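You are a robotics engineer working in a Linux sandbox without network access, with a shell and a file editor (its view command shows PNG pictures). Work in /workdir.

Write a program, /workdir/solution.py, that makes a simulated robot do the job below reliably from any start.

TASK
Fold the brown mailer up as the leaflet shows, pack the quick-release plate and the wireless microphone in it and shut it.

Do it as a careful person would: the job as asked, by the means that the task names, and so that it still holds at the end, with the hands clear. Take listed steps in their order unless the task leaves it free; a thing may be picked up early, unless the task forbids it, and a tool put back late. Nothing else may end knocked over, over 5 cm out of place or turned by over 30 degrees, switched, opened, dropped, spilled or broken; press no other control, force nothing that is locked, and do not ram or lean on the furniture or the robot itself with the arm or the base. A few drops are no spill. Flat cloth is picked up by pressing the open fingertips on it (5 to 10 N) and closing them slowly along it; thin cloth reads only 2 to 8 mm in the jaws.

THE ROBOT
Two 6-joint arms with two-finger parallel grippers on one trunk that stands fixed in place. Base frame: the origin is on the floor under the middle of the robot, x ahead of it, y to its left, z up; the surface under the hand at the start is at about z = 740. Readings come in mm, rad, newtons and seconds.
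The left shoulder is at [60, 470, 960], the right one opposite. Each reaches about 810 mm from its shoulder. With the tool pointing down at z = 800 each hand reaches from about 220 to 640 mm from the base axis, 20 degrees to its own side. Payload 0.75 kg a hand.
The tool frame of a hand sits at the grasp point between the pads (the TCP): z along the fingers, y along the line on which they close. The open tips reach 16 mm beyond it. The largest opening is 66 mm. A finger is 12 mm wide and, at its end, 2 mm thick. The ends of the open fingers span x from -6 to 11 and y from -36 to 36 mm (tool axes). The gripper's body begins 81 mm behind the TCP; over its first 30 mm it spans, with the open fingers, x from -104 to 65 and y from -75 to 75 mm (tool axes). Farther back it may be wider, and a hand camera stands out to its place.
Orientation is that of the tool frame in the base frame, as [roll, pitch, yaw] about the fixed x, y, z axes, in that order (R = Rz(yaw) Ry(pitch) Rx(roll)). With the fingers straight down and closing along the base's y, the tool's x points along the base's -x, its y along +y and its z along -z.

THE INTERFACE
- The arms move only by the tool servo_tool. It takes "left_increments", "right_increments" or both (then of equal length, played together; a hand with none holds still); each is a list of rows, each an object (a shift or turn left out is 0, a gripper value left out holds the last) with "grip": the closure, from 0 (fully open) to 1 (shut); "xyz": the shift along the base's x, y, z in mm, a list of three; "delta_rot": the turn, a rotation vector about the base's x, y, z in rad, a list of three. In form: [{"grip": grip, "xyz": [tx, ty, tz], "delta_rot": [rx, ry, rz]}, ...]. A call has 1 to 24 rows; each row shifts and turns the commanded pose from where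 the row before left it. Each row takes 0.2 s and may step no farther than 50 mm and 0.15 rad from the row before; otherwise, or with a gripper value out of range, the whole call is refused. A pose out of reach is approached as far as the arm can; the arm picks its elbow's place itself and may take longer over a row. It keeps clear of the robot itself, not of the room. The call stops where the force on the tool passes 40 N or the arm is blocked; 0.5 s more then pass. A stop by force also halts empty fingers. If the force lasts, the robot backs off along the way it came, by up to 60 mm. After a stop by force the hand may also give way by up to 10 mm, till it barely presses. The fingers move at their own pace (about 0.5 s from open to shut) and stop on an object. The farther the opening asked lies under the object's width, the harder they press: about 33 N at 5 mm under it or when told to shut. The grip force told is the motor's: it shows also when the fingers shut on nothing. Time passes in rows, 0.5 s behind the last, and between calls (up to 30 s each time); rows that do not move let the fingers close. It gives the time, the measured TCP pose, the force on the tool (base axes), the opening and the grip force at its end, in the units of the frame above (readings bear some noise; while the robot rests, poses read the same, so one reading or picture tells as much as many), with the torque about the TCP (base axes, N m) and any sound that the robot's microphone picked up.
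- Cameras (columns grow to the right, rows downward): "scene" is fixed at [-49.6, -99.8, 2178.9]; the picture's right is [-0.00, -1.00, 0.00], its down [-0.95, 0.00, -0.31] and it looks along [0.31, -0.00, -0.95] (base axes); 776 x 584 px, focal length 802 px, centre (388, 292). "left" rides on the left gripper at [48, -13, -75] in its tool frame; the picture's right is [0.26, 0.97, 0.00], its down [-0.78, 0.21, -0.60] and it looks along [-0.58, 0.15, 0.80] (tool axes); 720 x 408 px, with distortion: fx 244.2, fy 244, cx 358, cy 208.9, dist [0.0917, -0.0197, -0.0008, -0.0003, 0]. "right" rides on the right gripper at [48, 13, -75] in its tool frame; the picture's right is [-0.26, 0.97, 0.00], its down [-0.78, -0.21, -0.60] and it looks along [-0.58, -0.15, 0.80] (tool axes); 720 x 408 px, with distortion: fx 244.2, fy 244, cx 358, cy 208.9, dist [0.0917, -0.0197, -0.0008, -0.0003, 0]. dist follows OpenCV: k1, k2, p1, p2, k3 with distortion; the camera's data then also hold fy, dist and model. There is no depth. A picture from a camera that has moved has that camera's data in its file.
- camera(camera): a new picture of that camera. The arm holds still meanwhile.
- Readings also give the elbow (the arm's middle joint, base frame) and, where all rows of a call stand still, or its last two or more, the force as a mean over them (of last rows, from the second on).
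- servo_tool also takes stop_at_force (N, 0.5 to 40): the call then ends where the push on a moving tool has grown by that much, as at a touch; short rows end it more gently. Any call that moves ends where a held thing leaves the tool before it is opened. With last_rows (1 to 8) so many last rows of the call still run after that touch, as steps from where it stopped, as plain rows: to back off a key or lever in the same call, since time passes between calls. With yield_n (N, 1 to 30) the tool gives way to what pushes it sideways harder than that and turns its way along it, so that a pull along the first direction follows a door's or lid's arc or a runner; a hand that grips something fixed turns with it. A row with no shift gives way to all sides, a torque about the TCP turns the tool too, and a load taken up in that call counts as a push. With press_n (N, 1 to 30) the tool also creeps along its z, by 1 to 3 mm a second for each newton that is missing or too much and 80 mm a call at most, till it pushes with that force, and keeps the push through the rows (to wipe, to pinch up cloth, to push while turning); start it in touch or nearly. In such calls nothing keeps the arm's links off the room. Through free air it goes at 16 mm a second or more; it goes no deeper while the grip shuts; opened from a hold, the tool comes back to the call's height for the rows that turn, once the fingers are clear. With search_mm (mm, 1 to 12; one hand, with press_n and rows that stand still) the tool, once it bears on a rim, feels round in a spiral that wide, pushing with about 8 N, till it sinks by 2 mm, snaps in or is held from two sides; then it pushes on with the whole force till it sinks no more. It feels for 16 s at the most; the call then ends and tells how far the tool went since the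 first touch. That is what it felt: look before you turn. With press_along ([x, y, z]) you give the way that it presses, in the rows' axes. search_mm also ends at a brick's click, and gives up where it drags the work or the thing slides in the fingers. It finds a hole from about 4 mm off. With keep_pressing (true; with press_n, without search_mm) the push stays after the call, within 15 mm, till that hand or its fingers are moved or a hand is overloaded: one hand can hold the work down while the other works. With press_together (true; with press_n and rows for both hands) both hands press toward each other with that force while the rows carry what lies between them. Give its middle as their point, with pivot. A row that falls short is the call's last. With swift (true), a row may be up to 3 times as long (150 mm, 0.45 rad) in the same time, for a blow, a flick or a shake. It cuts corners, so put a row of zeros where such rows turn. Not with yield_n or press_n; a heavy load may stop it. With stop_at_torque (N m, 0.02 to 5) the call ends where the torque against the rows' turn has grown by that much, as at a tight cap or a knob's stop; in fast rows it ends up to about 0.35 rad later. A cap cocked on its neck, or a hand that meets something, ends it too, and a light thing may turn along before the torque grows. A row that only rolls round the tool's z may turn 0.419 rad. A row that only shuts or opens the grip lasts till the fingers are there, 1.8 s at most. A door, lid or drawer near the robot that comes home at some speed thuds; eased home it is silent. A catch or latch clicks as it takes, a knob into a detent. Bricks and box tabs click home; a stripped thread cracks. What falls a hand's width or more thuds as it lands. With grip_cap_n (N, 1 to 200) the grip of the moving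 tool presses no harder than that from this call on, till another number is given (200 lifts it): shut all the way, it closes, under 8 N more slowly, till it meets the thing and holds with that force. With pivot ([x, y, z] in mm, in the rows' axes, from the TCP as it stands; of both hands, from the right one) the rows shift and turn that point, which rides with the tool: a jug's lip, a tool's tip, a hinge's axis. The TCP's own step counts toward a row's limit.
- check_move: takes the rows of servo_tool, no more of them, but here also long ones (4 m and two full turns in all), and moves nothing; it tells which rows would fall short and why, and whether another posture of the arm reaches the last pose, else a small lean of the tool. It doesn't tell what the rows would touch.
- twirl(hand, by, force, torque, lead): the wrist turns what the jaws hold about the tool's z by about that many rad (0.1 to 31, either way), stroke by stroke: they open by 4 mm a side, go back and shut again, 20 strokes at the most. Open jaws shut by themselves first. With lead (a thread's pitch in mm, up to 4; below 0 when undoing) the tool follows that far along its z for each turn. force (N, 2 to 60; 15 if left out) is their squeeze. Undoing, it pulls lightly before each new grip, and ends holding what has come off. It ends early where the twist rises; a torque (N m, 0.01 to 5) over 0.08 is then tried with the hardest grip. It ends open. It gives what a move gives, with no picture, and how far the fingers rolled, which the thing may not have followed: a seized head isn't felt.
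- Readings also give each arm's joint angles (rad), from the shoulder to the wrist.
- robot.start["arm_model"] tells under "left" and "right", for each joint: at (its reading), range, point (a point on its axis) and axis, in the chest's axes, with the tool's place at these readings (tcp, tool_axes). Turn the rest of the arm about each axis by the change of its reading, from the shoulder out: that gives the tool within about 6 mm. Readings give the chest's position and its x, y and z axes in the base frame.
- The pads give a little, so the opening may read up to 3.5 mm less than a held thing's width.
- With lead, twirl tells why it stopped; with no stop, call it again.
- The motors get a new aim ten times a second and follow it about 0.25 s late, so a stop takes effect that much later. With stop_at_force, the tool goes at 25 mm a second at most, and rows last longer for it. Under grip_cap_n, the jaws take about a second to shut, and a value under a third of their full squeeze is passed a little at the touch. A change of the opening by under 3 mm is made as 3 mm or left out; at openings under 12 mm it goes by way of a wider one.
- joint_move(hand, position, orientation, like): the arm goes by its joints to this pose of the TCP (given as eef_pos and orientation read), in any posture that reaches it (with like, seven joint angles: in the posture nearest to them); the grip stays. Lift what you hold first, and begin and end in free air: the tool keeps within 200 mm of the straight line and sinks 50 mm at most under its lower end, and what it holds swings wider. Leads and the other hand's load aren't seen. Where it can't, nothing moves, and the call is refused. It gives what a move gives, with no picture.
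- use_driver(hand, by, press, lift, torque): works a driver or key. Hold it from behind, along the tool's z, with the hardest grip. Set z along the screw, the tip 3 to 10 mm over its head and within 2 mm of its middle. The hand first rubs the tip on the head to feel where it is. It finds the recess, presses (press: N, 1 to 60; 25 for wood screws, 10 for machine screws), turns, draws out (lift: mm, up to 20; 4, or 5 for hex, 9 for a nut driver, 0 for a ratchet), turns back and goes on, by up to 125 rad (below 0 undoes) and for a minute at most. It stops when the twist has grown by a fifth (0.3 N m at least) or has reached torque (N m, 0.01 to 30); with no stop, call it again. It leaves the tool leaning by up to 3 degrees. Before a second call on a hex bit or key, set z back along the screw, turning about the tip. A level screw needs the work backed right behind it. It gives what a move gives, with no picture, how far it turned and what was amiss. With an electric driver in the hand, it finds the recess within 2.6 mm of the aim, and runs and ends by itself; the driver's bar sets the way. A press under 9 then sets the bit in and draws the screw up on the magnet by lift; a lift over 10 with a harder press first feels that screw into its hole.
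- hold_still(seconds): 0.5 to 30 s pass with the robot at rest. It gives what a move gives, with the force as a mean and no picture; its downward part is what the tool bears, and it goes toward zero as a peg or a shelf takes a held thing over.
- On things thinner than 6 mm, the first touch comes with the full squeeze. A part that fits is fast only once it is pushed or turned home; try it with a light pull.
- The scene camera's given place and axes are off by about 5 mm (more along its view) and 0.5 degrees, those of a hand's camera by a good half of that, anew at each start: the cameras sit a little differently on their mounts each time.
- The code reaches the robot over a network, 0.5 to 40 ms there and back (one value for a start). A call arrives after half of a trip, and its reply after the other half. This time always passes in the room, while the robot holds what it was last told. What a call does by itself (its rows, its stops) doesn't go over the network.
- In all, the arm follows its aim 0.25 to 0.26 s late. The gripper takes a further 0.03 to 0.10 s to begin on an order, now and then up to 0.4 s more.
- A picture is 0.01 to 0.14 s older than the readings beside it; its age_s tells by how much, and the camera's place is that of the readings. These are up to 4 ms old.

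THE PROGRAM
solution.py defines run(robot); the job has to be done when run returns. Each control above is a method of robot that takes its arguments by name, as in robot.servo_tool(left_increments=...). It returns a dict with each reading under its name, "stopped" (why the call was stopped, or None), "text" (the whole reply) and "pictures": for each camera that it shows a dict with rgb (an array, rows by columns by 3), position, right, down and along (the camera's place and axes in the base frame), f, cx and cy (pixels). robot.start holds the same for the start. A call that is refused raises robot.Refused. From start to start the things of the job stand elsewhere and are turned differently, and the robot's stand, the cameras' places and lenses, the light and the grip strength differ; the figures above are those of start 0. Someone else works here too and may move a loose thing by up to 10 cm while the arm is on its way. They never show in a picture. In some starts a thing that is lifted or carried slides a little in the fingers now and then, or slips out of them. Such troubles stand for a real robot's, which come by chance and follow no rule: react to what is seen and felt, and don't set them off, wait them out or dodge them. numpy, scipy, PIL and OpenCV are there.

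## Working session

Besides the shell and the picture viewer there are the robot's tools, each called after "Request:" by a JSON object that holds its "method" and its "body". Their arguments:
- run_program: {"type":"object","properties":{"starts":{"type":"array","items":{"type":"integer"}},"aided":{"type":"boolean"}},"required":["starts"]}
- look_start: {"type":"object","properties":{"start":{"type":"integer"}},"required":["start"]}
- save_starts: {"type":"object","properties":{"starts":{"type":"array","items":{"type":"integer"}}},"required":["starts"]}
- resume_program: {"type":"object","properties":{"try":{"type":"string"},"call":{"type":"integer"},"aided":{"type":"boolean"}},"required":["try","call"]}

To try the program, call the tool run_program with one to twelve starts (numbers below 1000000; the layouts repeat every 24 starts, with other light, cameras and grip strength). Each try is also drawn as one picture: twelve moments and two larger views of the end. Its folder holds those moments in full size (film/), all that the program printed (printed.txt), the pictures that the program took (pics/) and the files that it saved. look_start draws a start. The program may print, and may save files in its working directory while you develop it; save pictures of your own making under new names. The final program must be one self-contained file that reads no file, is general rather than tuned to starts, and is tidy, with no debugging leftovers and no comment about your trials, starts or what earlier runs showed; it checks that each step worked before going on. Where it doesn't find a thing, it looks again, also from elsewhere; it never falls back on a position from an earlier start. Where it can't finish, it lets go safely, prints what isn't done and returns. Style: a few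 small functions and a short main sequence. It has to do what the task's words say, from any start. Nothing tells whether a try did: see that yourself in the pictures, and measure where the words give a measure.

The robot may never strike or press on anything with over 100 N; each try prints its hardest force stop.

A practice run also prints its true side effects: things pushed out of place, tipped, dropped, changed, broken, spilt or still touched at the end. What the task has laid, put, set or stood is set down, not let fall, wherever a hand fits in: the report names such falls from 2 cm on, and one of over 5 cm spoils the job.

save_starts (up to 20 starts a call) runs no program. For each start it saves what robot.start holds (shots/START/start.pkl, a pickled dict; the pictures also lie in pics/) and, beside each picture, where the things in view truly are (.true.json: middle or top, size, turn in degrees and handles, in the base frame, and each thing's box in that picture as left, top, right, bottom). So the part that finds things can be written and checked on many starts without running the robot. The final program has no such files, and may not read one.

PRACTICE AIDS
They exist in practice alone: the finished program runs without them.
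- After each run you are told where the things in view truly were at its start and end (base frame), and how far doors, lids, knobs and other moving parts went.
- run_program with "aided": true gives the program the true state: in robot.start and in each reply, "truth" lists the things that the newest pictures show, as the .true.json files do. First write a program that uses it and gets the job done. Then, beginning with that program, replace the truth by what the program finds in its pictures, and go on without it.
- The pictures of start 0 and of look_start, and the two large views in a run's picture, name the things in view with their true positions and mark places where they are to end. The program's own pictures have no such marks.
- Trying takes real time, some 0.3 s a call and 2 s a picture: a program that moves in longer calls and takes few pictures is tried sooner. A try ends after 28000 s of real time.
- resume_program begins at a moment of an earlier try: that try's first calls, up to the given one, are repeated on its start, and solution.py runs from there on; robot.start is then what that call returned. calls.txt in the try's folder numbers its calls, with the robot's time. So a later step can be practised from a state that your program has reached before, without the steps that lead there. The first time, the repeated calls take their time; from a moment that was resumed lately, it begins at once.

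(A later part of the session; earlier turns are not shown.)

```bash
cd /workdir && cat src/e_steps.py src/f_main.py
```

```text
# ---------------------------------------------------------------- looking about

SURVEY = [(1.0, 0.1, 1.7, 0.0, 1.8, -0.4), (0.3, 0.0, 1.6, -0.3, 1.5, -1.6), (0.6, 0.3, 1.6, -0.5, 1.1, -0.8),
          (0.5, -0.3, 1.9, 0.4, 1.6, 0.1), (0.8, 0.0, 1.8, -0.3, 1.7, 0.6), (0.2, 0.5, 1.2, 0.4, 1.2, 1.6)]
CLOSE_UPS = SURVEY
LOOKS = SURVEY[:2]
STANDBY = (0.4, 0.0, 2.2, 0.0, 1.0, 0.4)


def tour(rig, postures, hands=HANDS):
    """Pictures from each hand in each of the postures, and one from the fixed camera."""
    views = []
    for hand in hands:
        for q in postures:
            rig.swing(hand, np.array(q))
            views.append(View(rig, hand))
        rig.swing(hand, np.array(STANDBY))
    return views + [View(rig, "scene")]


def survey(rig, box, items):
    rig.rest()
    views = tour(rig, SURVEY)
    find(views, box, 12)
    calibrate(rig, views, box)
    for item in items.values():
        locate(views, item)


def look(rig, box, changed=None):
    """Brings the model of the mailer up to date. `changed` holds the folds that were worked on, at their likely angles."""
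    box.folds.update(changed or {})
    track(tour(rig, LOOKS), box, changed or {})


# ---------------------------------------------------------------- moving things about

UPRIGHT = tool_axes(-Z, -X)
NEAR, FAR = np.array([320, 0, -np.pi / 2]), np.array([418, 0, -np.pi / 2])
TURNING_SPOT = np.array([390, 30])


def other(hand):
    return HANDS[hand == "left"]


def leaning(inward, nod=0):
    return turn(Y, inward) @ turn(X, nod) @ UPRIGHT


def backed(aim, distance):
    return aim._replace(tip=aim.tip - distance * aim.axes[:, 2])


def grasp_axes(rig, hand, item):
    """Turns the item's frame to face away from the robot and returns the least leaning grasp within reach."""
    item.pose[2] = wrap(item.pose[2] + np.pi / 2, np.pi) - np.pi / 2
    for roll, nod in sorted(product(range(-15, 16, 3), range(-36, 37, 6)), key=lambda lean: 3 * abs(lean[0]) + abs(lean[1])):
        pose = item.paths(hand, Aim(5 * Z, leaning(roll, nod)))[hand][0]
        if np.linalg.norm(pose.place - WRIST * pose.axes[:, 2] - rig.arms[hand].points[1]) < 580:
            return roll, nod
    raise Snag(item.name + " is out of reach")


def peer(rig, hand, item, axes):
    """Looks at an item from both sides, and leaves the open hand over it."""
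    views, ahead = [], -axes[:, 0] * [1, 1, 0]
    spots = [Aim(u * X + 35 * ahead + 120 * Z, axes, JAWS) for u in (55, 0, -55)]
    rig.enter(item.paths(hand, *spots, Aim(5 * Z, axes)))
    for spot in spots:
        rig.move(item.paths(hand, spot), step=30)
        views.append(View(rig, hand))
    knobs = pose_knobs(item, 8, 0.1)
    weights = refine(views, item, knobs, search(views, item, knobs, 30))[0]
    return weights.sum() / (len(weights) + 10)


def take(rig, hand, item, axes, v=0):
    def at(z, gap=JAWS):
        return Aim((0, v, z), axes, gap)
    rig.move(item.paths(hand, at(45), at(5)), step=16)
    rig.move(item.paths(hand, at(5, 33), at(5, 33), at(5, 33), at(19, 33)))


def park(rig, hand, item):
    """Sets an item down beside the work, lined up for packing."""
    roll, nod = grasp_axes(rig, hand, item)
    peer(rig, hand, item, leaning(roll, nod))
    take(rig, hand, item, leaning(roll, nod))
    spot, axes = np.array([400, 430 * SIDE[hand], -np.pi / 2]), leaning(0, nod)
    carried = [item.paths(hand, Aim(19 * Z, axes, 33), pose=pose)[hand][0] for pose in ((400, item.pose[1], -np.pi / 2), spot)]
    rig.move({hand: carried}, step=20)
    item.pose[:] = spot
    rig.move(item.paths(hand, *(Aim(z * Z, axes, gap) for z, gap in ((5, 33), (5, 33), (5, JAWS), (5, JAWS), (70, JAWS)))))
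    rig.rest(hand)


def drag(rig, box, goal, v):
    """Presses a fingertip on the blank to each side of a point on its middle line, and slides and turns it one stroke."""
    def middle(pose):
        return pose[:2] + rotation(pose[2] * Z)[:2, 1] * v

    def fingers(z, shifted, turned):
        return box.paths(HANDS, Aim((105, 0, z), leaning(6)),
                         pose=(*blend(start, end, shifted), goal[2] + spin * (turned - 0.5)))
    strokes = np.ceil(abs(wrap(goal[2] - box.pose[2])) / 0.87 + 1e-6)
    spin = wrap(goal[2] - box.pose[2]) / strokes
    start, end = middle(box.pose), middle(goal) if strokes == 1 else TURNING_SPOT
    way = [fingers(3, *progress) for progress in [(0, 0)] + [(1.04, t) for t in np.linspace(0, 1.04, 5)]]
    rig.enter({hand: fingers(70, 0, 0)[hand] + way[-1][hand] for hand in HANDS})
    rig.touch({hand: fingers(25, 0, 0)[hand] + way[0][hand] for hand in HANDS})
    paths = {hand: [way[0][hand][0]._replace(push=-7 * Z)] for hand in HANDS}
    for hand, (a, b) in product(HANDS, zip(way, way[1:])):
        shift = b[hand][0].place - a[hand][0].place
        push = 4 * shift / max(10, np.linalg.norm(shift)) - 7 * Z
        paths[hand] += [a[hand][0]._replace(push=push), b[hand][0]._replace(push=push)]
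    rig.move({hand: paths[hand] + way[-1][hand] + fingers(70, 1.04, 1.04)[hand] for hand in HANDS}, step=9)
    rig.rest()
    box.pose[2] += spin
    box.pose[:2] += end - middle(box.pose)
    look(rig, box)


def square(rig, box, goal, v):
    for _ in range(7):
        if np.all(np.abs([*(box.pose - goal)[:2], wrap(box.pose[2] - goal[2])]) < [7, 6, 0.035]):
            return
        drag(rig, box, goal, v)
    raise Snag("the mailer does not slide into place")


# ---------------------------------------------------------------- walls and ears

def pry(rig, box, hinge, edge, v, angle):
    """Squeezes two opposite flat flaps by their edges, lifts them and bends them up."""
    def at(u, z, lean=2):
        return Aim((u, v, z), leaning(lean))

    def arc(angle, wider=0):
        radius = edge - hinge - 8 + wider
        return at(hinge + radius * cos(angle), 1.5 + radius * sin(angle), 2 + 0.4 * angle)
    rig.enter(box.paths(HANDS, at(edge + 25, 90), arc(angle)))
    rig.touch(box.paths(HANDS, at(edge + 12, 25), at(edge + 10, 0)))
    rig.move(box.paths(HANDS, at(edge + 10, -1), at(edge - 4, -0.5)), step=4)
    rig.move(box.paths(HANDS, *map(arc, np.linspace(6, angle, 8))), step=8)
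    rig.move(box.paths(HANDS, arc(0.6 * angle, 12), arc(0.3 * angle, 30), at(edge + 35, 40), at(edge + 35, 100)))
    rig.rest()


def pry_ears(rig, box, wall):
    pry(rig, box, 95, 151.5, 88 * WALLS[wall], 92)
    look(rig, box, {f"{hand} {wall} ear": 46 for hand in HANDS})


WALLS = {"front": -1, "back": 1}


def on_ear(wall, wall_angle, ear_angle, up, along):
    """A point on the right ear of a wall, and the directions up the wall, along the ear and out of its face."""
    side = WALLS[wall]
    upward, inward = cos(wall_angle) * side * Y + sin(wall_angle) * Z, cos(wall_angle) * Z - sin(wall_angle) * side * Y
    lengthwise, face = cos(ear_angle) * X + sin(ear_angle) * inward, sin(ear_angle) * X - cos(ear_angle) * inward
    return np.array([95, 61.5 * side, 1.5]) + up * upward + along * lengthwise, upward, lengthwise, face


def roll_wall(rig, box, wall):
    """Pinches both raised ears and rolls their wall far enough over for it to stay up."""
    def pinch(angle, ear, press=0, gap=0):
        tip, upward, lengthwise, face = on_ear(wall, angle, ear, 26, 20)
        return Aim(tip, tool_axes(-cos(30) * lengthwise - sin(30) * upward, -WALLS[wall] * face), gap, 0, -press * Z)
    first = pinch(22, 42)
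    near, around = (first._replace(tip=on_ear(wall, 0, ear, 26, 20)[0], gap=34) for ear in (48, 52))
    over = [pinch(angle, ear, 3) for angle, ear in ((35, 34), (48, 24), (60, 15), (75, 7.5), (90, 0), (105, -5), (120, -10), (130, -14), (140, -17))]
    back = [pinch(angle, ear, 2) for angle, ear in ((125, -12), (110, -6), (95, 0), (80, 0), (68, 0))]
    rig.enter(box.paths(HANDS, backed(near, 90), first, *over))
    rig.move(box.paths(HANDS, backed(near, 45), around))
    rig.move(box.paths(HANDS, first, first, first), squeeze=10)
    rig.move(box.paths(HANDS, *over))
    rig.move(box.paths(HANDS, *back, pinch(68, 0, gap=30), backed(pinch(68, 0, gap=30), 70)))
    rig.rest()
    look(rig, box, {wall: 66, **{f"{hand} {wall} ear": 0 for hand in HANDS}})


def on_floor(u, z, press=0):
    return Aim((u, 0, z), turn(Y, 18) @ tool_axes(-Z, Y), JAWS, 0, -press * Z)


def hold_floor(rig, box, hand, u):
    rig.enter(box.paths(hand, on_floor(u, 110), on_floor(u, 3)))
    rig.move(box.paths(hand, on_floor(u, 20), on_floor(u, 3), on_floor(u, 3, 18)), step=16)


def free_floor(rig, box, hand, u):
    rig.move(box.paths(hand, on_floor(u, 3), on_floor(u, 130)), step=25)
    rig.rest(hand)


def fold_ears(rig, box, hand):
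    """Pushes the two ears of one side in, well past square, while the other hand holds the floor down."""
    def at(wall, angle, push=0, along=44, up=28, off=8):
        tip, _, _, face = on_ear(wall, box.folds[wall], angle, up, along)
        heading = np.interp(angle, (20, 110, 150), (12, -18, -18) if wall == "back" else (-12, 0, 12))
        behind = cos(heading) * X + sin(heading) * Y + 1.1 * Z
        return Aim(tip + off * face, tool_axes(-behind, np.cross(Z, behind)), 0, 0, -push * face)
    hold_floor(rig, box, other(hand), -8)
    rig.enter(box.paths(hand, at("front", 0, along=90, up=70, off=20), *(at(wall, angle) for wall in WALLS for angle in (0, 170))))
    approaches = {"front": [at("front", 0, along=70, up=40, off=20)],
                  "back": [at("back", 0, along=110, up=50, off=-40), at("back", 0, along=100, up=35, off=20)]}
    for wall, approach in approaches.items():
        rig.move(box.paths(hand, *approach, at(wall, 0, off=20)), step=25)
        rig.move(box.paths(hand, *(at(wall, angle, 2.5, up=np.interp(angle, (90, 150), (28, 10))) for angle in range(10, 171, 20))))
        rig.move(box.paths(hand, *(at(wall, angle, up=10) for angle in (145, 120, 100, 80)),
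                           at(wall, 76, up=14, off=20), at(wall, 72, off=45)), step=16)
    rig.move(box.paths(hand, at("back", 70, off=60), at("back", 70, up=90, off=120)), step=25)
    rig.rest(hand)
    free_floor(rig, box, other(hand), -8)
    look(rig, box, {f"{hand} {wall} ear": 85 for wall in WALLS})


def pry_inner_walls(rig, box):
    pry(rig, box, 168, 228, 0, 60)
    look(rig, box, {hand + " inner": 21 for hand in HANDS})


# ---------------------------------------------------------------- side walls

def on_side(u, z, lean, gap=0, push=0, way=270, v=-3):
    """The outer fingertip at the right side wall, pushing along a direction in the plane of u and z."""
    axes = leaning(lean, np.interp(lean, (0, 12, 25, 45), (26, 23, 8, 0)))
    return Aim((u, v, z), axes, gap, 1, push * (cos(way) * X + sin(way) * Z))


def on_rim(z, gap=0, press=0, lean=-3):
    return Aim((95, -6, z), leaning(lean, 26), gap, 0, -press * Z)


def raise_side(rig, box, hand):
    """Gets a fingertip under the lifted inner wall and pushes the whole side upright."""
    def under(outer, inner, along, push=0, off=3):
        slope = outer + inner
        u = 98.2 + 69.8 * cos(outer) + along * cos(slope) + off * sin(slope)
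        z = 1.5 + 69.8 * sin(outer) + along * sin(slope) - off * cos(slope)
        return on_side(u, z, 45, 0, push, slope + 90, -6)
    up = [under(*stage) for stage in ((0, 35, 42, 1), (10, 48, 40, 3), (25, 50, 38, 3), (45, 50, 36, 3), (65, 52, 34, 3), (80, 54, 33, 4), (90, 55, 32, 6))]
    rig.enter(box.paths(hand, under(0, 40, 110, off=30), under(0, 27, 60, off=20), *up, on_side(67, 45, 0), on_rim(15)))
    rig.move(box.paths(hand, under(0, 27, 80, off=22), under(0, 27, 55, off=14), under(0, 27, 48, off=10)), step=16)
    rig.move(box.paths(hand, *up), step=8)


def on_ears(u, z, gap, press=0):
    axes = tool_axes(-cos(24) * X - sin(24) * Z, -Y)
    return Aim(np.array([u, 2, z]) - axes @ [10, 0, -21], axes, gap, 0, -press * Z)


def clamp_ears(rig, box, hand):
    """Presses the ears of one side down with the open jaws, which stands the front and back walls up."""
    rig.enter(box.paths(hand, on_ears(130, 120, JAWS), on_ears(100, 66, JAWS), on_ears(96, 52, 0)))
    rig.move(box.paths(hand, on_ears(100, 80, JAWS), on_ears(100, 66, JAWS), on_ears(100, 65, JAWS, 8)))
    rig.move(box.paths(hand, on_ears(98, 61, 40, 10), on_ears(96, 55, 14, 12), on_ears(96, 54, 8, 12)), squeeze=5.3)


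def free_ears(rig, box, hand):
    rig.move(box.paths(hand, on_ears(96, 56, 8), on_ears(100, 85, 8), on_ears(130, 130, 8)), step=16)
    rig.rest(hand)


def lock_side(rig, box, hand):
    """Straddles the raised side, rolls its inner wall over and down, pinches it and draws its tabs into their slots."""
    def go(*stages, **pace):
        rig.move(box.paths(hand, *(on_side(*stage) for stage in stages)), **pace)
    go((84, 88, 30, 0, 3, 205), (91, 79, 15, 0, 4, 205), (91, 79, 15, 44, 4, 205), step=6, squeeze=4)
    go((88, 77, 15, 44, 14, 220), (84, 73, 12, 44, 22, 228), step=2.5)
    go((80, 68, 8, 44, 18, 232), (72, 58, 4, 40, 11, 245), (67, 45, 0, 36, 7, 260), (68, 32, 0, 34, 4), (69, 21, 0, 33, 2), step=5)
    rig.heard = ""
    rig.move(box.paths(hand, on_side(80, 20, 0, 21), on_rim(20, 10), on_rim(20), on_rim(20), on_rim(20)), step=5, squeeze=4)
    rig.move(box.paths(hand, on_rim(19, 0, 8), *(on_rim(z, 0, 12) for z in (18, 17, 14, 11))), cap=8)
    rig.move(box.paths(hand, *[on_rim(14, 0, 10, 0)] * 3), cap=200)
    return "click" in rig.heard


def roll_sides(rig, box):
    hold_floor(rig, box, "left", 15)
    raise_side(rig, box, "right")
    free_floor(rig, box, "left", 15)
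    clamp_ears(rig, box, "left")
    lock_side(rig, box, "right")
    free_ears(rig, box, "left")
    raise_side(rig, box, "left")
    box.pose[:2] += rig.offset("right")[:2] * [0, 1]
    lock_side(rig, box, "left")
    rig.move(box.paths(HANDS, on_rim(14, lean=0), on_rim(14, 33, lean=0), on_rim(100, 33, lean=0)), step=20, squeeze=8)
    rig.rest()
    box.folds.update(front=90, back=88)
    for hand in HANDS:
        box.folds.update({hand + " front ear": 90, hand + " back ear": 90, hand + " outer": 90, hand + " top": 80, hand + " inner": 100})
    look(rig, box)


# ---------------------------------------------------------------- packing and shutting

def pack(rig, box, hand, item):
    axes, width = leaning(0, 4) @ turn(Z, 180), 2 * item.samples[:, 0].max()

    def at(u, z, gap=33):
        return Aim((u, -4, z), axes, gap)
    peer(rig, hand, item, axes)
    take(rig, hand, item, axes, -4)
    rig.move(box.paths(hand, at(270, 20), at(190, 95), at(34, 95)), step=30)
    rig.move(box.paths(hand, at(34, 30), at(34, 8), at(34, 8)))
    rig.move(box.paths(hand, at(34, 8, width + 5), at(34, 8, width + 5), at(34, 100, width + 5), at(200, 130, width + 5)), step=20)
    rig.rest(hand)


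def upward(angle):
    """The direction along a lid that leans this far forward from upright."""
    return cos(angle) * Z - sin(angle) * Y


def fold_tuck(rig, box, hand="right"):
    """Pinches the tuck flap from the side and bends it forward past square."""
    lean = 90 - box.folds["back"] - box.folds["lid"]

    def pinch(angle, gap=0, press=0):
        lid = 3 if press else -1
        tip = np.array([35, 62.5, 64.5]) + 119.8 * upward(lid) + 22 * upward(lid + angle)
        return Aim(tip, tool_axes(-cos(62) * upward(lid + angle) - sin(62) * X, -upward(lid + angle + 90)), gap, 0, -press * Z)
    over = [pinch(angle, press=4) for angle in (15, 30, 45, 60, 75, 90, 102, 112)]
    rig.enter(box.paths(hand, backed(pinch(0, 30), 90), pinch(0), *over))
    rig.move(box.paths(hand, pinch(0, 30)), step=16)
    rig.move(box.paths(hand, *[pinch(0)] * 3), squeeze=10)
    rig.move(box.paths(hand, *over))
    rig.move(box.paths(hand, pinch(90), pinch(70), pinch(58), pinch(54, 24), backed(pinch(54, 24), 80)))
    rig.rest(hand)
    look(rig, box, {"tuck": 53})


def fold_wings(rig, box):
    """Pinches both lid wings and bends them forward."""
    def pinch(angle, gap=0):
        along, face = cos(angle) * X + sin(angle) * upward(88), cos(angle) * upward(88) - sin(angle) * X
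        return Aim(np.array([87.2, 63, 64.5]) + 78 * upward(-2) + 14 * along, tool_axes(-along, face), gap)
    over = [pinch(angle) for angle in (15, 30, 45, 60, 75, 88)]
    rig.enter(box.paths(HANDS, backed(pinch(0, 30), 90), pinch(0), *over))
    rig.move(box.paths(HANDS, pinch(0, 30)), step=16)
    rig.move(box.paths(HANDS, *[pinch(0)] * 3), squeeze=10)
    rig.move(box.paths(HANDS, *over))
    rig.move(box.paths(HANDS, pinch(70), pinch(50), pinch(45, 24), backed(pinch(45, 24), 60)))
    rig.rest()
    look(rig, box, {hand + " wing": 42 for hand in HANDS})


def lower_lid(rig, box):
    """Straddles the lid's edges, pushes the wings in and leads them into the box, drawing the box nearer meanwhile."""
    def astride(lid, u, ahead, gap, slant, down=0, fore=0):
        front = upward(lid + 90)
        tip = np.array([87.2 + u, 62, 64.5]) + 85 * upward(lid) + ahead * front
        return Aim(tip, tool_axes(sin(slant) * front - cos(slant) * X, cos(slant) * front + sin(slant) * X), gap, 1, fore * front - down * upward(lid))

    def go(*stages, **pace):
        rig.move(box.paths(HANDS, *(astride(*stage) for stage in stages)), **pace)
    rig.enter(box.paths(HANDS, astride(0, 110, 50, 38, 0), astride(0, -8, 29, 33, 12), astride(60, -7, 28, 33, 22)))
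    go((0, 75, 14, 38, 5), (0, 36, 16, 38, 8), step=20)
    go((0, 24, 22, 38, 8), (0, 12, 28, 36, 10), (0, 0, 30, 35, 10), (0, -8, 29, 33, 12, 3), step=6, squeeze=4)
    go((10, -8, 29, 33, 14, 7, 3), (25, -8, 29, 33, 17, 6, 4), step=6)
    start = box.pose[0]
    for share, stage in ((0.3, (40, -8, 29, 33, 20, 2, 4)), (0.6, (50, -8, 29, 33, 20, 1, 4)), (1, (60, -7, 28, 33, 22, 0, 4))):
        box.pose[0] = blend(start, 365, share)
        go(stage, step=6)
    go((60, 5, 27, 33, 24, 0, 4), step=4)
    go((60, 30, 22, 33, 24), (50, 70, 10, 33, 24))
    rig.rest()
    box.pose[0] -= 10
    box.folds.update({hand + " wing": 86 for hand in HANDS})
    look(rig, box, {"lid": 34})


def shut_lid(rig, box):
    """With the left hand behind the box, leads the tuck flap in behind the front wall and presses the lid home."""
    def stop(off, u=0, push=0):
        return Aim((u, 69 + off, 38 + u / 2), turn(Y, 52) @ tool_axes(-Z, X) @ turn(Y, -20), 36, 0, -push * Y)

    def on_tuck(lid, tuck, push=0, down=0, off=0, along=36):
        tip = np.array([0, 62, 64.5]) + 119.8 * upward(lid) + along * upward(lid + tuck) + (2 + off) * upward(lid + tuck - 90)
        return Aim(tip, turn(X, 40) @ tool_axes(-Z, Y), 42, -1, push * upward(lid + tuck + 90) + down * upward(lid + tuck))

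    def on_lid(lid, press=0, off=0):
        return Aim(np.array([0, 62, 66 + off]) + 98 * upward(lid), turn(X, 30) @ tool_axes(-Z, Y), 0, 0, -press * Z)

    def both(left, right):
        return {**box.paths("left", *left), **box.paths("right", *right)}
    lid, tuck = box.folds["lid"], box.folds["tuck"]
    rig.enter(both([stop(25, 130), stop(0)], [on_tuck(lid, tuck, off=50), on_tuck(lid, tuck), on_tuck(60, 112)]))
    rig.move(both([stop(15), stop(0)], [on_tuck(lid, tuck, off=20), on_tuck(lid, tuck, off=8)]), step=16)
    rig.move(both([stop(0, push=push) for push in (0, 0, 1, 2)],
                  [on_tuck(lid, tuck), on_tuck(44, 75, 2), on_tuck(50, 95, 4), on_tuck(56, 112, 5, 1)]), step=5)
    rig.move(both([stop(0, push=2)] * 3, [on_tuck(62, 112, 5, 3), on_tuck(69, 109, 5, 5, along=34), on_tuck(73, 105, 3, 6, along=30)]), step=4)
    rig.move(both([stop(0), stop(25)], [backed(on_tuck(73, 105, along=30), distance) for distance in (12, 60)]), step=8)
    rig.move(both([stop(25, 130)], [on_lid(60, off=30)]), step=20)
    rig.rest("left")
    rig.move(box.paths("right", on_lid(68), on_lid(80, 10), on_lid(90, 14), on_lid(91, 18)), step=5)
    rig.move(box.paths("right", on_lid(90), on_lid(90, off=80)), step=10)
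    rig.rest("right")
    box.folds["tuck"] = 89
    look(rig, box, {"lid": 91})


def plan(rig, box, items):
    return [("survey", lambda: survey(rig, box, items)),
            ("parkL", lambda: park(rig, "left", items["left"])),
            ("parkR", lambda: park(rig, "right", items["right"])),
            ("near", lambda: square(rig, box, NEAR, 55)),
            ("calib", lambda: calibrate(rig, tour(rig, CLOSE_UPS), box)),
            ("pryB", lambda: pry_ears(rig, box, "back")),
            ("back", lambda: roll_wall(rig, box, "back")),
            ("far", lambda: square(rig, box, FAR, -25)),
            ("pryF", lambda: pry_ears(rig, box, "front")),
            ("front", lambda: roll_wall(rig, box, "front")),
            ("earsR", lambda: fold_ears(rig, box, "right")),
            ("earsL", lambda: fold_ears(rig, box, "left")),
            ("inner", lambda: pry_inner_walls(rig, box)),
            ("sides", lambda: roll_sides(rig, box)),
            ("packL", lambda: pack(rig, box, "left", items["left"])),
            ("packR", lambda: pack(rig, box, "right", items["right"])),
            ("tuck", lambda: fold_tuck(rig, box)),
            ("wings", lambda: fold_wings(rig, box)),
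            ("lower", lambda: lower_lid(rig, box)),
            ("shut", lambda: shut_lid(rig, box))]
```

```bash
cd /workdir && cat mock2.py design.py dev/lib.py dev/shape.py dev/dbg.py dev/flat.py tr.py mk.sh src/x_survey.py t10.py
```

```text
"""kinematic dry run: python3 mock2.py [layout]"""
import pickle,sys,glob,time
exec(''.join(open(f).read() for f in sorted(glob.glob('/workdir/src/[a-f]_*.py'))))
sys.path.insert(0,'dev'); import shape
from tr import truth
np.set_printoptions(suppress=True,precision=1,linewidth=170)
N=int(sys.argv[1]) if len(sys.argv)>1 else 13; low={}; WORK=[]
class Mock:
    class Refused(Exception): pass
    def __init__(s): s.start=pickle.load(open(f'shots/{N}/start.pkl','rb')); s.t=0; s.n=0; s.pics=0
    def reply(s):
        r=dict(stopped=None,text='',time=s.t,heard='click'); s.n+=1
        for h,a in rig.arms.items():
            p,R=a.forward(a.q)[:2]; r.update({h+'_eef_pos':p,h+'_orientation':Rotation.from_matrix(R).as_euler('xyz'),h+'_joint angles':np.insert(a.q,2,0),h+'_ft_force':NONE,h+'_finger_force':0,h+'_width':max(a.goal.gap,3)})
        return r
    def joint_move(s,hand,position,orientation,like):
        a=rig.arms[hand]; s.t+=1.5
        for t in np.linspace(0,1,14): check({hand:(blend(a.q,np.delete(like,2),t),a.goal.gap)},False)
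        return s.reply()
    def servo_tool(s,**k):
        n=max(len(v) for m,v in k.items() if 'incr' in m); s.t+=.5+.2*n
        for i in range(n): check({h:Q[h].pop(0) for h in HANDS if h+'_increments' in k},True)
        return s.reply()
Q={h:[] for h in HANDS}; _cmd=Arm.command
def command(a,pose):
    r=_cmd(a,pose); h=[k for k in HANDS if rig.arms[k] is a][0]; Q[h].append((a.q,pose.gap)); e=np.linalg.norm(a.tool_pose(a.q)[0]-pose.place)
    if e>1: note('IK'+h[0],-e,'')
    if pose.place[2]<900 and np.any(pose.push): WORK.append(a.q)
    return r
Arm.command=command
def note(k,v,tag):
    if v<low.get(k,(999,))[0]: low[k]=(v,tag)
def grid(n):
    o=np.array(box.panels[n].outline,float); e=np.concatenate([np.linspace(a,b,5) for a,b in zip(o,np.roll(o,1,0))]); c=o.mean(0); e=np.concatenate([c+(e-c)*k for k in(1,.5)]); return np.c_[e,0*e[:,0]]
def check(now,servo):
    S={h:now.get(h,(a.q,a.goal.gap)) for h,a in rig.arms.items()}; P={h:rig.arms[h].forward(S[h][0])[:2] for h in HANDS}; G={h:1-S[h][1]/66 for h in HANDS}
    C={h:shape.cloud(h,G[h])@P[h][1].T+P[h][0] for h in HANDS}
    if np.linalg.norm(P['left'][0]-P['right'][0])<330:
        d,i,n,h=min((*shape.who(h,G[h],*P[h],C[o][::2]),h) for h,o in(HANDS,HANDS[::-1])); note('hands',d,f'{h[0]}.{n}/{shape.NAMES[2*i//125]}')
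    ax,org=box.frames(); names=list(box.panels)
    for h in now:
        c=C[h]; q=S[h][0]; k=h[0]; note('plat'+k,np.maximum(c[:,0]-176,c[:,2]-838).min(),''); note('low'+k,c[1000:,2].min()-740,'')
        lim=rig.arms[h].limits; j=np.minimum(q-lim[:,0],lim[:,1]-q); note('lim'+k,j.min()*100,f'J{j.argmin()+1}'); note('elb'+k,q[2]*35,'')
        if servo: note('J5'+k,abs(q[4])*60,'')
        foot=np.interp(c[:,1],[-249,-130,-45],[505,600,645]); d=np.maximum.reduce([(foot+(c[:,2]-740)/1.37-c[:,0])*.8,c[:,1]+45,c[:,2]-1005]); note('leaf'+k,d.min(),shape.NAMES[d.argmin()//125])
        for n in names:
            if n in WATCH or not servo:
                i=names.index(n); X_=GR[n]@ax[i].T+org[i]
                if X_[:,2].max()>760 and np.linalg.norm(X_.mean(0)-P[h][0])<330: d,_,w=shape.who(h,G[h],*P[h],X_,body=servo and WATCH[n]); note(k+':'+n+('' if servo else '(swing)'),d+5,w)
class V:
    def __init__(s,rig,c): rig.robot.pics+=1
View=V; T=truth(N); box,items=make_things(); GR={n:grid(n) for n in box.panels}; WATCH={}
def find(v,t,tol): t.pose[:]=*T['brown mailer']['centre'][:2],np.radians(T['brown mailer']['yaw'])
def locate(v,t):
    n=t.name[4:].replace('micro','wireless micro'); t.pose[:]=(*T[n]['centre'][:2],np.radians(T[n]['yaw'])); return 1
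calibrate=lambda *a: [None]*20
def track(*a): return 1
search=lambda *a: 0
refine=lambda *a: (np.ones(100),0)
rig=Rig(Mock())
if __name__=='__main__':
    only=sys.argv[2:] 
    for name,f in plan(rig,box,items):
        ups=['back','lid','tuck','left wing','right wing','front']
        WATCH={n:False for n in ups if name in('far','pryF','front','inner','packL','packR')}|{n:True for n in ups if name in('earsR','earsL','sides','tuck','wings')}
        if name=='front': WATCH.pop('front')
        if name.startswith('ears') or name=='sides': WATCH.update({n:False for n in ups[1:5]})
        f(); w=' '.join(f"{k}({t})={v-5*(':' in k):.0f}".replace('()','') for k,(v,t) in low.items() if v<15); low.clear()
        if w: print(name,w)
        if only and name==only[0]: break
    print('time',round(rig.robot.t),'calls',rig.robot.n,'pics',rig.robot.pics); np.save('v/work.npy',WORK)
import pickle,sys,time,json
exec(open('src/a_base.py').read()+open('src/b_arm.py').read())
np.set_printoptions(suppress=True,precision=2,linewidth=160)
sys.path.insert(0,'dev'); import shape,flat,fit,cam
from tr import truth
st=pickle.load(open('shots/0/start.pkl','rb')); a=Arm('left',st); pic=st['pictures']['left']; M=cv2.dilate(fit.fmask('left'),np.ones((9,9),np.uint8))
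CL=shape.cloud('left',0)[::7]
def camera(q,err=None):
    p,R=a.camera_pose(q,np.zeros(21) if err is None else err); return dict(pic,position=p,right=R[:,0],down=R[:,1],along=R[:,2])
def seen(c,P):
    d=P-c['position']; p=cam.project(c,P); ok=(d@c['along']>.45*np.linalg.norm(d,axis=1))&(p[:,0]>4)&(p[:,0]<715)&(p[:,1]>4)&(p[:,1]<403)
    ok[ok]=M[p[ok,1].astype(int),p[ok,0].astype(int)]==0; return ok
def safe(q,low=90,across=-130):
    p,R=a.forward(q)[:2]; C=CL@R.T+p
    return C[:,2].min()>740+low and C[:,1].min()>across and np.maximum(C[:,0]-200,C[:,2]-870).min()>0 and C[:,0].min()>120 and not ((C[:,0]>500+(C[:,2]-780)*.65)&(C[:,1]>100)&(C[:,2]<1040)).any()
def way(q0,q1,low=70): return all(safe(blend(q0,q1,t),low) for t in np.linspace(.1,.9,7))
PS,NS=flat.samples(flat.OUT,10)
def blank(x,y,yaw):
    R=rotation([0,0,yaw]); return np.c_[PS,0*PS[:,0]+1.5]@R.T+[x,y,740],np.c_[NS,0*PS[:,0]]@R.T
def info(q,P,N):
    c=camera(q); ok=seen(c,P); d=P-c['position']; ok&=(-d[:,2]>.35*np.linalg.norm(d,axis=1))
    if ok.sum()<25: return np.zeros((24,24)),ok.sum()
    P,N=P[ok],N[ok]; p=cam.project(c,P); t=cam.project(c,P+np.cross(N,Z))-p; n=unit(np.c_[-t[:,1],t[:,0]]); piv=P.mean(0); sc=np.r_[.1,.1,.1,.001,.001,.001]
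    J=np.stack([((cam.project(fit.moved(c,np.eye(6)[k]*sc[k],piv),P)-p)*n).sum(1)/sc[k] for k in range(6)],1)
    cov=np.linalg.inv(J.T@J/1.+np.diag(1e-6/sc**2)); p0,R0=a.camera_pose(q,np.zeros(21)); B=[]
    for k in range(21):
        p1,R1=a.camera_pose(q,np.eye(21)[k]*ERROR_SIZES[k]*.01); w=turn_between(R0,R1); B.append(np.r_[p1-p0-np.cross(w,p0-piv),w]*100)
    B+=[np.r_[30,0,0,0,0,0],np.r_[0,30,0,0,0,0],np.r_[np.cross(Z,piv-[418,0,740]),Z]*.1]; B=np.array(B).T
    return B.T@np.linalg.inv(cov+np.diag([.6**2]*3+[.003**2]*3))@B,ok.sum()
def tipjac(q):
    f=lambda e:(lambda p,R:p+R@[0,0,16])(*a.corrected(q,e)); p=f(np.zeros(21))
    return np.c_[np.array([(f(np.eye(21)[k]*ERROR_SIZES[k]*.01)-p)*100 for k in range(21)]).T,-30*X,-30*Y,-.1*np.cross(Z,p-[418,0,740])]
rng=np.random.default_rng(1)
def cands(n,zr,lean,low,q6=2.4):
    out=[]
    while len(out)<n:
        z=rotation(Z*rng.uniform(-3.2,3.2))@turn(Y,rng.uniform(0,lean))@-Z; R=tool_axes(z,rng.normal(size=3))
        w=np.array([rng.uniform(240,560),rng.uniform(-20,450),rng.uniform(*zr)])
        q,m=a.inverse(w+200*R[:,2],R,np.r_[a.q[:3],0,1.2,0]); q=q.round(1)
        if m<.1 and q[2]>.6 and .3<q[4]<2.0 and abs(q[5])<q6 and abs(q[3])<1.3 and safe(q,low): out.append(q)
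    return out
QS=a.solve(standby('left',Pose(NONE,tool_axes(-Z,Y))),a.q)[0]
if __name__=='__main__':
    L=[]
    for i in range(24):
        t=truth(i)['brown mailer']; L+=[(t['centre'][0],s*t['centre'][1],np.radians(t['yaw'] if s>0 else 180-t['yaw'])) for s in (1,-1)]
    L=[L[i] for i in (0,1,9,12,13,16,17,20,26,28,29,44)]; B=[blank(*l) for l in L]
    G=np.array([[x,y,749] for x in range(250,680,30) for y in range(130,560,30)])
    W=[tipjac(a.inverse(np.array([x,y,760.]),tool_axes(-Z,d),np.r_[a.q[:3],0,1.2,0])[0]) for x,y in((300,250),(450,400),(600,220),(400,100)) for d in (Y,X)]
    for w in W: w[:,21:]=0
    W=np.vstack(W); C=cands(260,(1080,1280),32,100,1.9); I=[np.array([info(q,*b)[0] for b in B]) for q in C]
    def cover(q):
        c=camera(q); d=G-c['position']; r=np.linalg.norm(d,axis=1); return seen(c,G)*np.clip((-d[:,2]/r-.5)*5,0,1)
    V=[cover(q) for q in C]
    def cost(S):
        H=np.eye(24)+sum(I[i] for i in S); H[:,21:,21:]+=np.eye(3)*25; e=np.sqrt(np.einsum('ij,njk,ik->n',W,np.linalg.inv(H),W)/len(W)).mean(); v=sum(V[i] for i in S)
        return e+6*np.mean(np.clip(2.5-v,0,9)**2),e,np.percentile(v,[0,5,25,50])
    S=list(rng.choice(len(C),6))
    for it in range(3):
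        for k in range(6): S[k]=min(range(len(C)),key=lambda j:cost(S[:k]+[j]+S[k+1:])[0]+(j in S[:k]+S[k+1:]))
        print(cost(S))
    from itertools import permutations
    Q=[QS]+[C[i] for i in S]; D=np.array([[np.abs(p-q).max()+10*(not way(p,q)) for q in Q] for p in Q])
    o=min(permutations(range(1,7)),key=lambda o:D[(0,)+o,o+(0,)].sum()); print(D[(0,)+o,o+(0,)],QS)
    for i in o: p,R=a.forward(Q[i])[:2]; print(tuple(Q[i].tolist()),p,R[:,2],-R[:,0],[int(info(Q[i],*b)[1]) for b in B])
import pickle,sys,time,glob,os
exec(''.join(open(f).read() for f in sorted(glob.glob('/workdir/src/[a-d]_*.py'))))
np.set_printoptions(suppress=True,precision=1,linewidth=170)
sys.path.insert(0,'/workdir/dev'); from flat import blankpose
class Fake:
    def __init__(s,start): s.start=start
    def camera(s,camera): return dict(pictures={camera:s.next})
def views_of(rig,log):
    out=[]
    for L in log:
        rig.robot.next=L['picture']
        for h,q in L['q'].items(): rig.arms[h].q=q
        out.append(View(rig,L['camera'])); out[-1].name=L['camera']
    return out
def draw(view,things,scale=1):
    im=cv2.resize(view.picture['rgb'][...,::-1],None,fx=scale,fy=scale,interpolation=cv2.INTER_CUBIC)
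    for t in things:
        e=view.edges(t,2)
        for p,s in zip(e.pixels,e.strength.max(1) if len(e.pixels) else []): cv2.circle(im,tuple(np.int32(((p+.5)*scale-.5)*16).tolist()),16,(0,200,0) if s>.08 else (0,0,255),-1,shift=4)
    return im
def sheet(ims,cols,path,size=None):
    size=size or ims[0].shape[1::-1]; ims=[cv2.resize(i,size,interpolation=cv2.INTER_AREA) for i in ims]; ims+=[ims[0]*0]*(-len(ims)%cols)
    cv2.imwrite(path,np.vstack([np.hstack(ims[i:i+cols]) for i in range(0,len(ims),cols)]))
def things():
    b,i=make_things(); return b,i['left'],i['right']
import numpy as np
def boxes(h,g):
    o=33*(1-g); s=-13 if h=='left' else 13; B=[]
    for k in(-1,1):
        for a,b,x0,x1,y in((0,10,-3,11,5),(10,25,-8,14,11),(25,45,-13,18,19),(45,90,-22,23,26)): B.append((x0,x1,min(k*o,k*(o+y)),max(k*o,k*(o+y)),a,b))
    B+=[(-22,22,-75,75,90,122),(22,66,s-15,s+15,91,115),(-40,30,-35,35,120,165),(-65,-40,-20,20,130,150),(-110,-62,-25,25,112,165),(-35,35,-35,35,165,230)]
    B=np.array(B,float); return np.c_[B[:,0],B[:,2],16-B[:,5]],np.c_[B[:,1],B[:,3],16-B[:,4]]
def cloud(h,g):
    lo,hi=boxes(h,g); t=np.stack(np.meshgrid(*[np.linspace(0,1,5)]*3),-1).reshape(-1,3)
    return (lo[:,None]+t*(hi-lo)[:,None]).reshape(-1,3)
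def dist(h,g,p,R,P,body=False):
    lo,hi=boxes(h,g)
    if body: lo,hi=lo[8:],hi[8:]
    pass; Q=((P-p)@R)[:,None]; d=np.maximum(lo-Q,Q-hi)
    return (np.linalg.norm(np.maximum(d,0),axis=2)+np.minimum(d.max(2),0)).min()
NAMES='a0 a1 a2 a3 b0 b1 b2 b3 rail cam body neck dummy wrist'.split()
def who(h,g,p,R,P,body=False):
    lo,hi=boxes(h,g); Q=((P-p)@R)[:,None]; d=np.maximum(lo-Q,Q-hi); D=np.linalg.norm(np.maximum(d,0),axis=2)+np.minimum(d.max(2),0)
    if body: D[:,:8]=999
    i,j=np.unravel_index(D.argmin(),D.shape); return D[i,j],i,NAMES[j]
ORDER=['front wall','back wall','left front ear','left back ear','right front ear','right back ear','left outer wall','left wall top','left inner wall','right outer wall','right wall top','right inner wall','lid','left lid wing','right lid wing','tuck flap']
SHORT='F B lfe lbe rfe rbe lo lt li ro rt ri L lw rw T'.split()
def truths(rig): return {t['name'].replace('brown mailer','').strip():t for t in rig.r.get('truth',[])}
def show(rig,tag,pics=()):
    for c in pics: rig.r={**rig.r,**{k:v for k,v in rig.robot.camera(camera=c).items() if k in('truth',)}}
    T=truths(rig); b=T.get('',{})
    a=' '.join(f"{s}{T[n]['now']:.0f}" for s,n in zip(SHORT,ORDER) if n in T and abs(T[n]['now'])>.5)
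    e=' '.join(f"{h[0]}{np.round(rig.now(h)[0]-rig.goal[h][0]).astype(int).tolist()}F{np.round(rig.r[h+'_ft_force']).astype(int).tolist()}{'w%.0f'%rig.r[h+'_width'] if abs(rig.r[h+'_width']-66*(1-rig.arm[h].grip))>1.5 else ''}".replace(' ','') for h in HANDS)
    snd=[str(v) for k,v in rig.r.items() if 'sound' in k or 'heard' in k]
    print(tag,b.get('centre'),b.get('yaw'),b.get('tilt'),'|',a,'|',e,*snd)
def dirn(az,el): az,el=np.radians([az,el]); return np.array([np.cos(az)*np.cos(el),np.sin(az)*np.cos(el),-np.sin(el)])
class Frame:
    def __init__(s,x,y,a): s.set(x,y,a)
    def set(s,x,y,a): s.R=rot([0,0,a]); s.O=np.array([x,y,740.]); s.a=a
    def at(s,tip,az,el,roll=0,grip=1,off=0):
        """roll 0: closing direction horizontal, camera below; 90: tool y up"""
        R=s.R@tool(dirn(az,el),dirn(az+90,0))@rot([0,0,np.radians(roll)])
        return s.O+s.R@np.array(tip,float)-R@[3,off*33*(1-grip),16],R,grip
    def pose(s,tip,az,tilt=0,nod=0,dummy=1,grip=1,force=(0,0,0)):
        d=np.r_[cs(az),0]; l=np.r_[cs(az+90),0]
        R=s.R@rot(-np.radians(tilt)*l)@rot(-np.radians(nod)*d)@np.c_[-dummy*l,-dummy*d,[0,0,-1]]
        return s.O+s.R@np.array(tip,float)-R@[4,dummy*33*(1-grip),16],R,grip,s.R@np.array(force,float)
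    def raw(s,tip,R,grip=1,off=0,force=(0,0,0)):
        R=s.R@R; return s.O+s.R@np.array(tip,float)-R@[4,off,16],R,grip,s.R@np.array(force,float)
    def update(s,rig,guess=None):
        T=truths(rig); A=[];B=[]
        ref={'':(0,0),'inside':(0,4)}; piv={'back wall':(0,61.5),'front wall':(0,-61.5),'left outer wall':(-98.2,0),'right outer wall':(98.2,0)}
        for k,v in piv.items():
            if k in T: A.append(complex(*v));B.append(complex(*T[k]['pivot'][:2]))
        if '' in T: A.append(0);B.append(complex(*T['']['centre'][:2]))
        if len(A)<2:
            if guess is not None: s.set(*guess)
            print('no update'); return
        A=np.array(A);B=np.array(B); r=np.sum((B-B.mean())*np.conj(A-A.mean())); r/=abs(r); c=B.mean()-r*A.mean()
        s.set(c.real,c.imag,np.angle(r))
class Counted:
    def __init__(s,robot): s.robot=robot; s.n=0; s.start=robot.start
    def __getattr__(s,k):
        f=getattr(s.robot,k)
        if k=='Refused': return f
        def g(**a): s.n+=1; return f(**a)
        return g
def setup(robot):
    rig=Rig(Counted(robot))
    for h in HANDS: rig.arm[h].par=np.array(PAR[h]); rig.goal[h]=rig.now(h)
    return rig,Frame(*BLANK)
def stages(robot,steps,ck=None):
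    if ck:
        D=pickle.load(open('/workdir/runs/'+ck,'rb')); rig=Rig.__new__(Rig); rig.robot=Counted(robot); rig.robot.n=D['n']; rig.r=robot.start; rig.goal=D['goal']; rig.arm={}
        for h in HANDS:
            rig.arm[h]=a=Arm.__new__(Arm); a.force=np.zeros(3); a.bent=D['arm'][h]['q']; a.__dict__.update(D['arm'][h]); a.K=Kin.__new__(Kin); a.K.__dict__.update(D['K'][h])
        F=Frame(*D['F'])
        if type(robot).__name__=='Mock': robot.sync(rig)
    else: rig,F=setup(robot)
    rig.F=F; RIG.append(rig)
    for f in steps:
        f(rig,F); print('##',f.__name__,'call',rig.robot.n,'t',rig.r.get('time'))
        if not type(robot).__name__=='Mock': pickle.dump(dict(n=rig.robot.n,goal=rig.goal,F=(*F.O[:2],F.a),K={h:a.K.__dict__ for h,a in rig.arm.items()},arm={h:{k:v for k,v in a.__dict__.items() if k!='K'} for h,a in rig.arm.items()}),open(f.__name__+'.pkl','wb'))
def cs(a): return np.array([np.cos(np.radians(a)),np.sin(np.radians(a))])

def touch(rig,over=3,**poses):
    rig.move(**{h:[(p-[0,0,over],R,g)] for h,(p,R,g,*_) in poses.items()},step=8)
    return {h:round(float((rig.now(h)[0]-poses[h][0])[2]),1) for h in poses}
def blend(a,b,t): return a+(b-a)*t

STATE={}
def assume(**k): STATE.update({n.replace('_',' '):v for n,v in k.items()})
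RIG=[]
AVOID=set()

def news(r):
    for k,v in r.items():
        if not k.startswith(('left_','right_','chest','left joints allow','right joints allow')) and k not in('stopped','text','time','pictures','truth'): print('NEWS',k,str(v)[:160])
import numpy as np, cv2
HALF=[(0,301.7),(61,301.7),(69,300),(75.5,295.5),(79.8,289),(81.3,281),(81.3,244.5),(87.3,244.5),(87.5,237.3),(140.2,219),(140.2,176),(130,161.5),(120.5,150),(108.5,137),(98,130),(88,127),(88,124.5),(95,124),(128,120),(151.5,106),(151.5,68),(148.5,65.3),(148.5,63.5),(161,63.5),(161,59),(228,55),(228,45),(231,43),(231,23),(228,21),(228,0)]
H2=[(u,-v) for u,v in HALF[17:-1]][::-1]+[(10,-124.3),(8.7,-119.3),(5,-115.6),(0,-114.3)]
R_=np.array(HALF+H2,float)
OUT=np.r_[R_,(R_*[-1,1])[::-1][1:-1]]   # clockwise seen from above
def samples(poly,step=6,minlen=8):
    P=[];N=[]
    for a,b in zip(poly,np.roll(poly,-1,0)):
        L=np.linalg.norm(b-a)
        if L<minlen: continue
        d=(b-a)/L; n=max(1,int((L-4)/step))
        for t in (np.arange(n)+.5)/n: P.append(a+d*(2+t*(L-4))); N.append([-d[1],d[0]])
    return np.array(P),np.array(N)
def blankpose(things):
    ref={'':(0,0),'back wall':(0,93.1),'front wall':(0,-92.9),'lid':(0,184.4),'tuck flap':(0,272.2)}
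    for s,n in((-1,'left'),(1,'right')):
        for k,(u,v) in {'back ear':(122.4,91.8),'front ear':(122.4,-91.8),'inner wall':(199.2,0),'outer wall':(130,0),'wall top':(164.8,0),'lid wing':(110.7,185.4)}.items(): ref[n+' '+k]=(s*u,v)
    A=[];B=[]
    for t in things:
        k=t['name'].replace('brown mailer','').strip()
        if k in ref and 'mailer' in t['name']: A.append(complex(*ref[k]));B.append(complex(*t['centre'][:2]))
    A=np.array(A);B=np.array(B); r=np.sum((B-B.mean())*np.conj(A-A.mean())); r/=abs(r); c=B.mean()-r*A.mean()
    return c.real,c.imag,np.angle(r)
import json,glob,pickle,numpy as np
def truth(i):
    T={}
    for f in glob.glob(f'shots/{i}/pics/*.true.json'):
        for t in json.load(open(f))['things']: T[t['name']]=t
    return T
if __name__=='__main__':
  for i in range(24):
    try: d=pickle.load(open(f'shots/{i}/start.pkl','rb'))
    except: continue
    T=truth(i)
    print(i,[(n[:9],T[n]['centre'],T[n]['size'],T[n]['yaw']) for n in ['brown mailer','quick-release plate','wireless microphone'] if n in T], [n for n in T if 'mailer' not in n and n not in ('quick-release plate','wireless microphone')])
cat dev/base.py dev/ctl.py dev/model.py dev/dbg.py dev/par${1:-13}.py dev/steps.py dev/e.py > solution.py
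import pickle
SURVEY=[(1.0, 0.1, 1.7, 0.0, 1.8, -0.4),(0.3, 0.0, 1.6, -0.3, 1.5, -1.6),(0.6, 0.3, 1.6, -0.5, 1.1, -0.8),(0.5, -0.3, 1.9, 0.4, 1.6, 0.1),(0.8, 0.0, 1.8, -0.3, 1.7, 0.6),(0.2, 0.5, 1.2, 0.4, 1.2, 1.6)]
def run(robot):
    rig=Rig(robot); rig.rest(); log=[]; fr=[]; cam=robot.camera; T={}
    class R:
        Refused=robot.Refused; joint_move=robot.joint_move; servo_tool=robot.servo_tool
        def camera(camera):
            r=cam(camera=camera); log.append(dict(camera=camera,picture=r['pictures'][camera],q={h:a.q for h,a in rig.arms.items()})); T.update({t['name']:t for t in r.get('truth',[])}); return r
    rig.robot=R
    for h,s in SIDE.items():
        a=rig.arms[h]; q0=a.q
        for q in SURVEY:
            q=np.array(q); p=a.q; rig.swing(h,q); View(rig,h); fr.append((h,p,q,rig.reading(h),a.loads(q)))
        rig.swing(h,q0)
    View(rig,'scene')
    pickle.dump(dict(start=robot.start,log=log,truth=T,fr=fr),open('survey.pkl','wb')); print('t',rig.reply['time'])
exec(open('dev/lib.py').read())
for f in sys.argv[1:]:
    D=pickle.load(open(f+'/survey.pkl','rb')); rig=Rig(Fake(D['start'])); V=views_of(rig,D['log']); box,plate,mic=things(); T=D['truth']; tp=np.array(blankpose(T.values()))
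    err=lambda t,p,per=2*np.pi: np.r_[(t.pose-p)[:2],np.degrees(wrap((t.pose-p)[2],per))]
    s=find(V,box,12); print(f,'find %.3f'%s,err(box,tp),end=' ')
    for d in (1,.3): r=calibrate(V,box,d)
    print('cal',err(box,tp),' '.join(f'{v.name[0]}{m:.0f}' for v,m in r))
    for th,n,per in ((plate,'quick-release plate',np.pi),(mic,'wireless microphone',2*np.pi)):
        p=np.r_[T[n]['centre'][:2],np.radians(T[n]['yaw'])]+(box.pose-tp)*[1,1,0]; t=time.time(); s=locate(V,th); print('  ',th.name,'%.2f'%s,err(th,p,per),'%.1fs'%(time.time()-t),end='')
        for v in V:
            th.pose[:]=p
            if v.name!='scene' and v.shows(np.r_[p[:2],749][None])[0] and np.linalg.norm(v.pose()[0]-[*p[:2],749])<420: s=locate([v],th); print(' | %.2f'%s,err(th,p,per).round(),end='')
        print()
    for h in HANDS:
        F=[x for x in D['fr'] if x[0]==h]; A=np.array([np.sign(q-p) for _,p,q,r,k in F]); E=np.array([(r-q)/k for _,p,q,r,k in F])*1000
        print('  ',h,'err/load',E.mean(0),'by way',(A*(E-E.mean(0))).mean(0),'sd',E.std(0))
```

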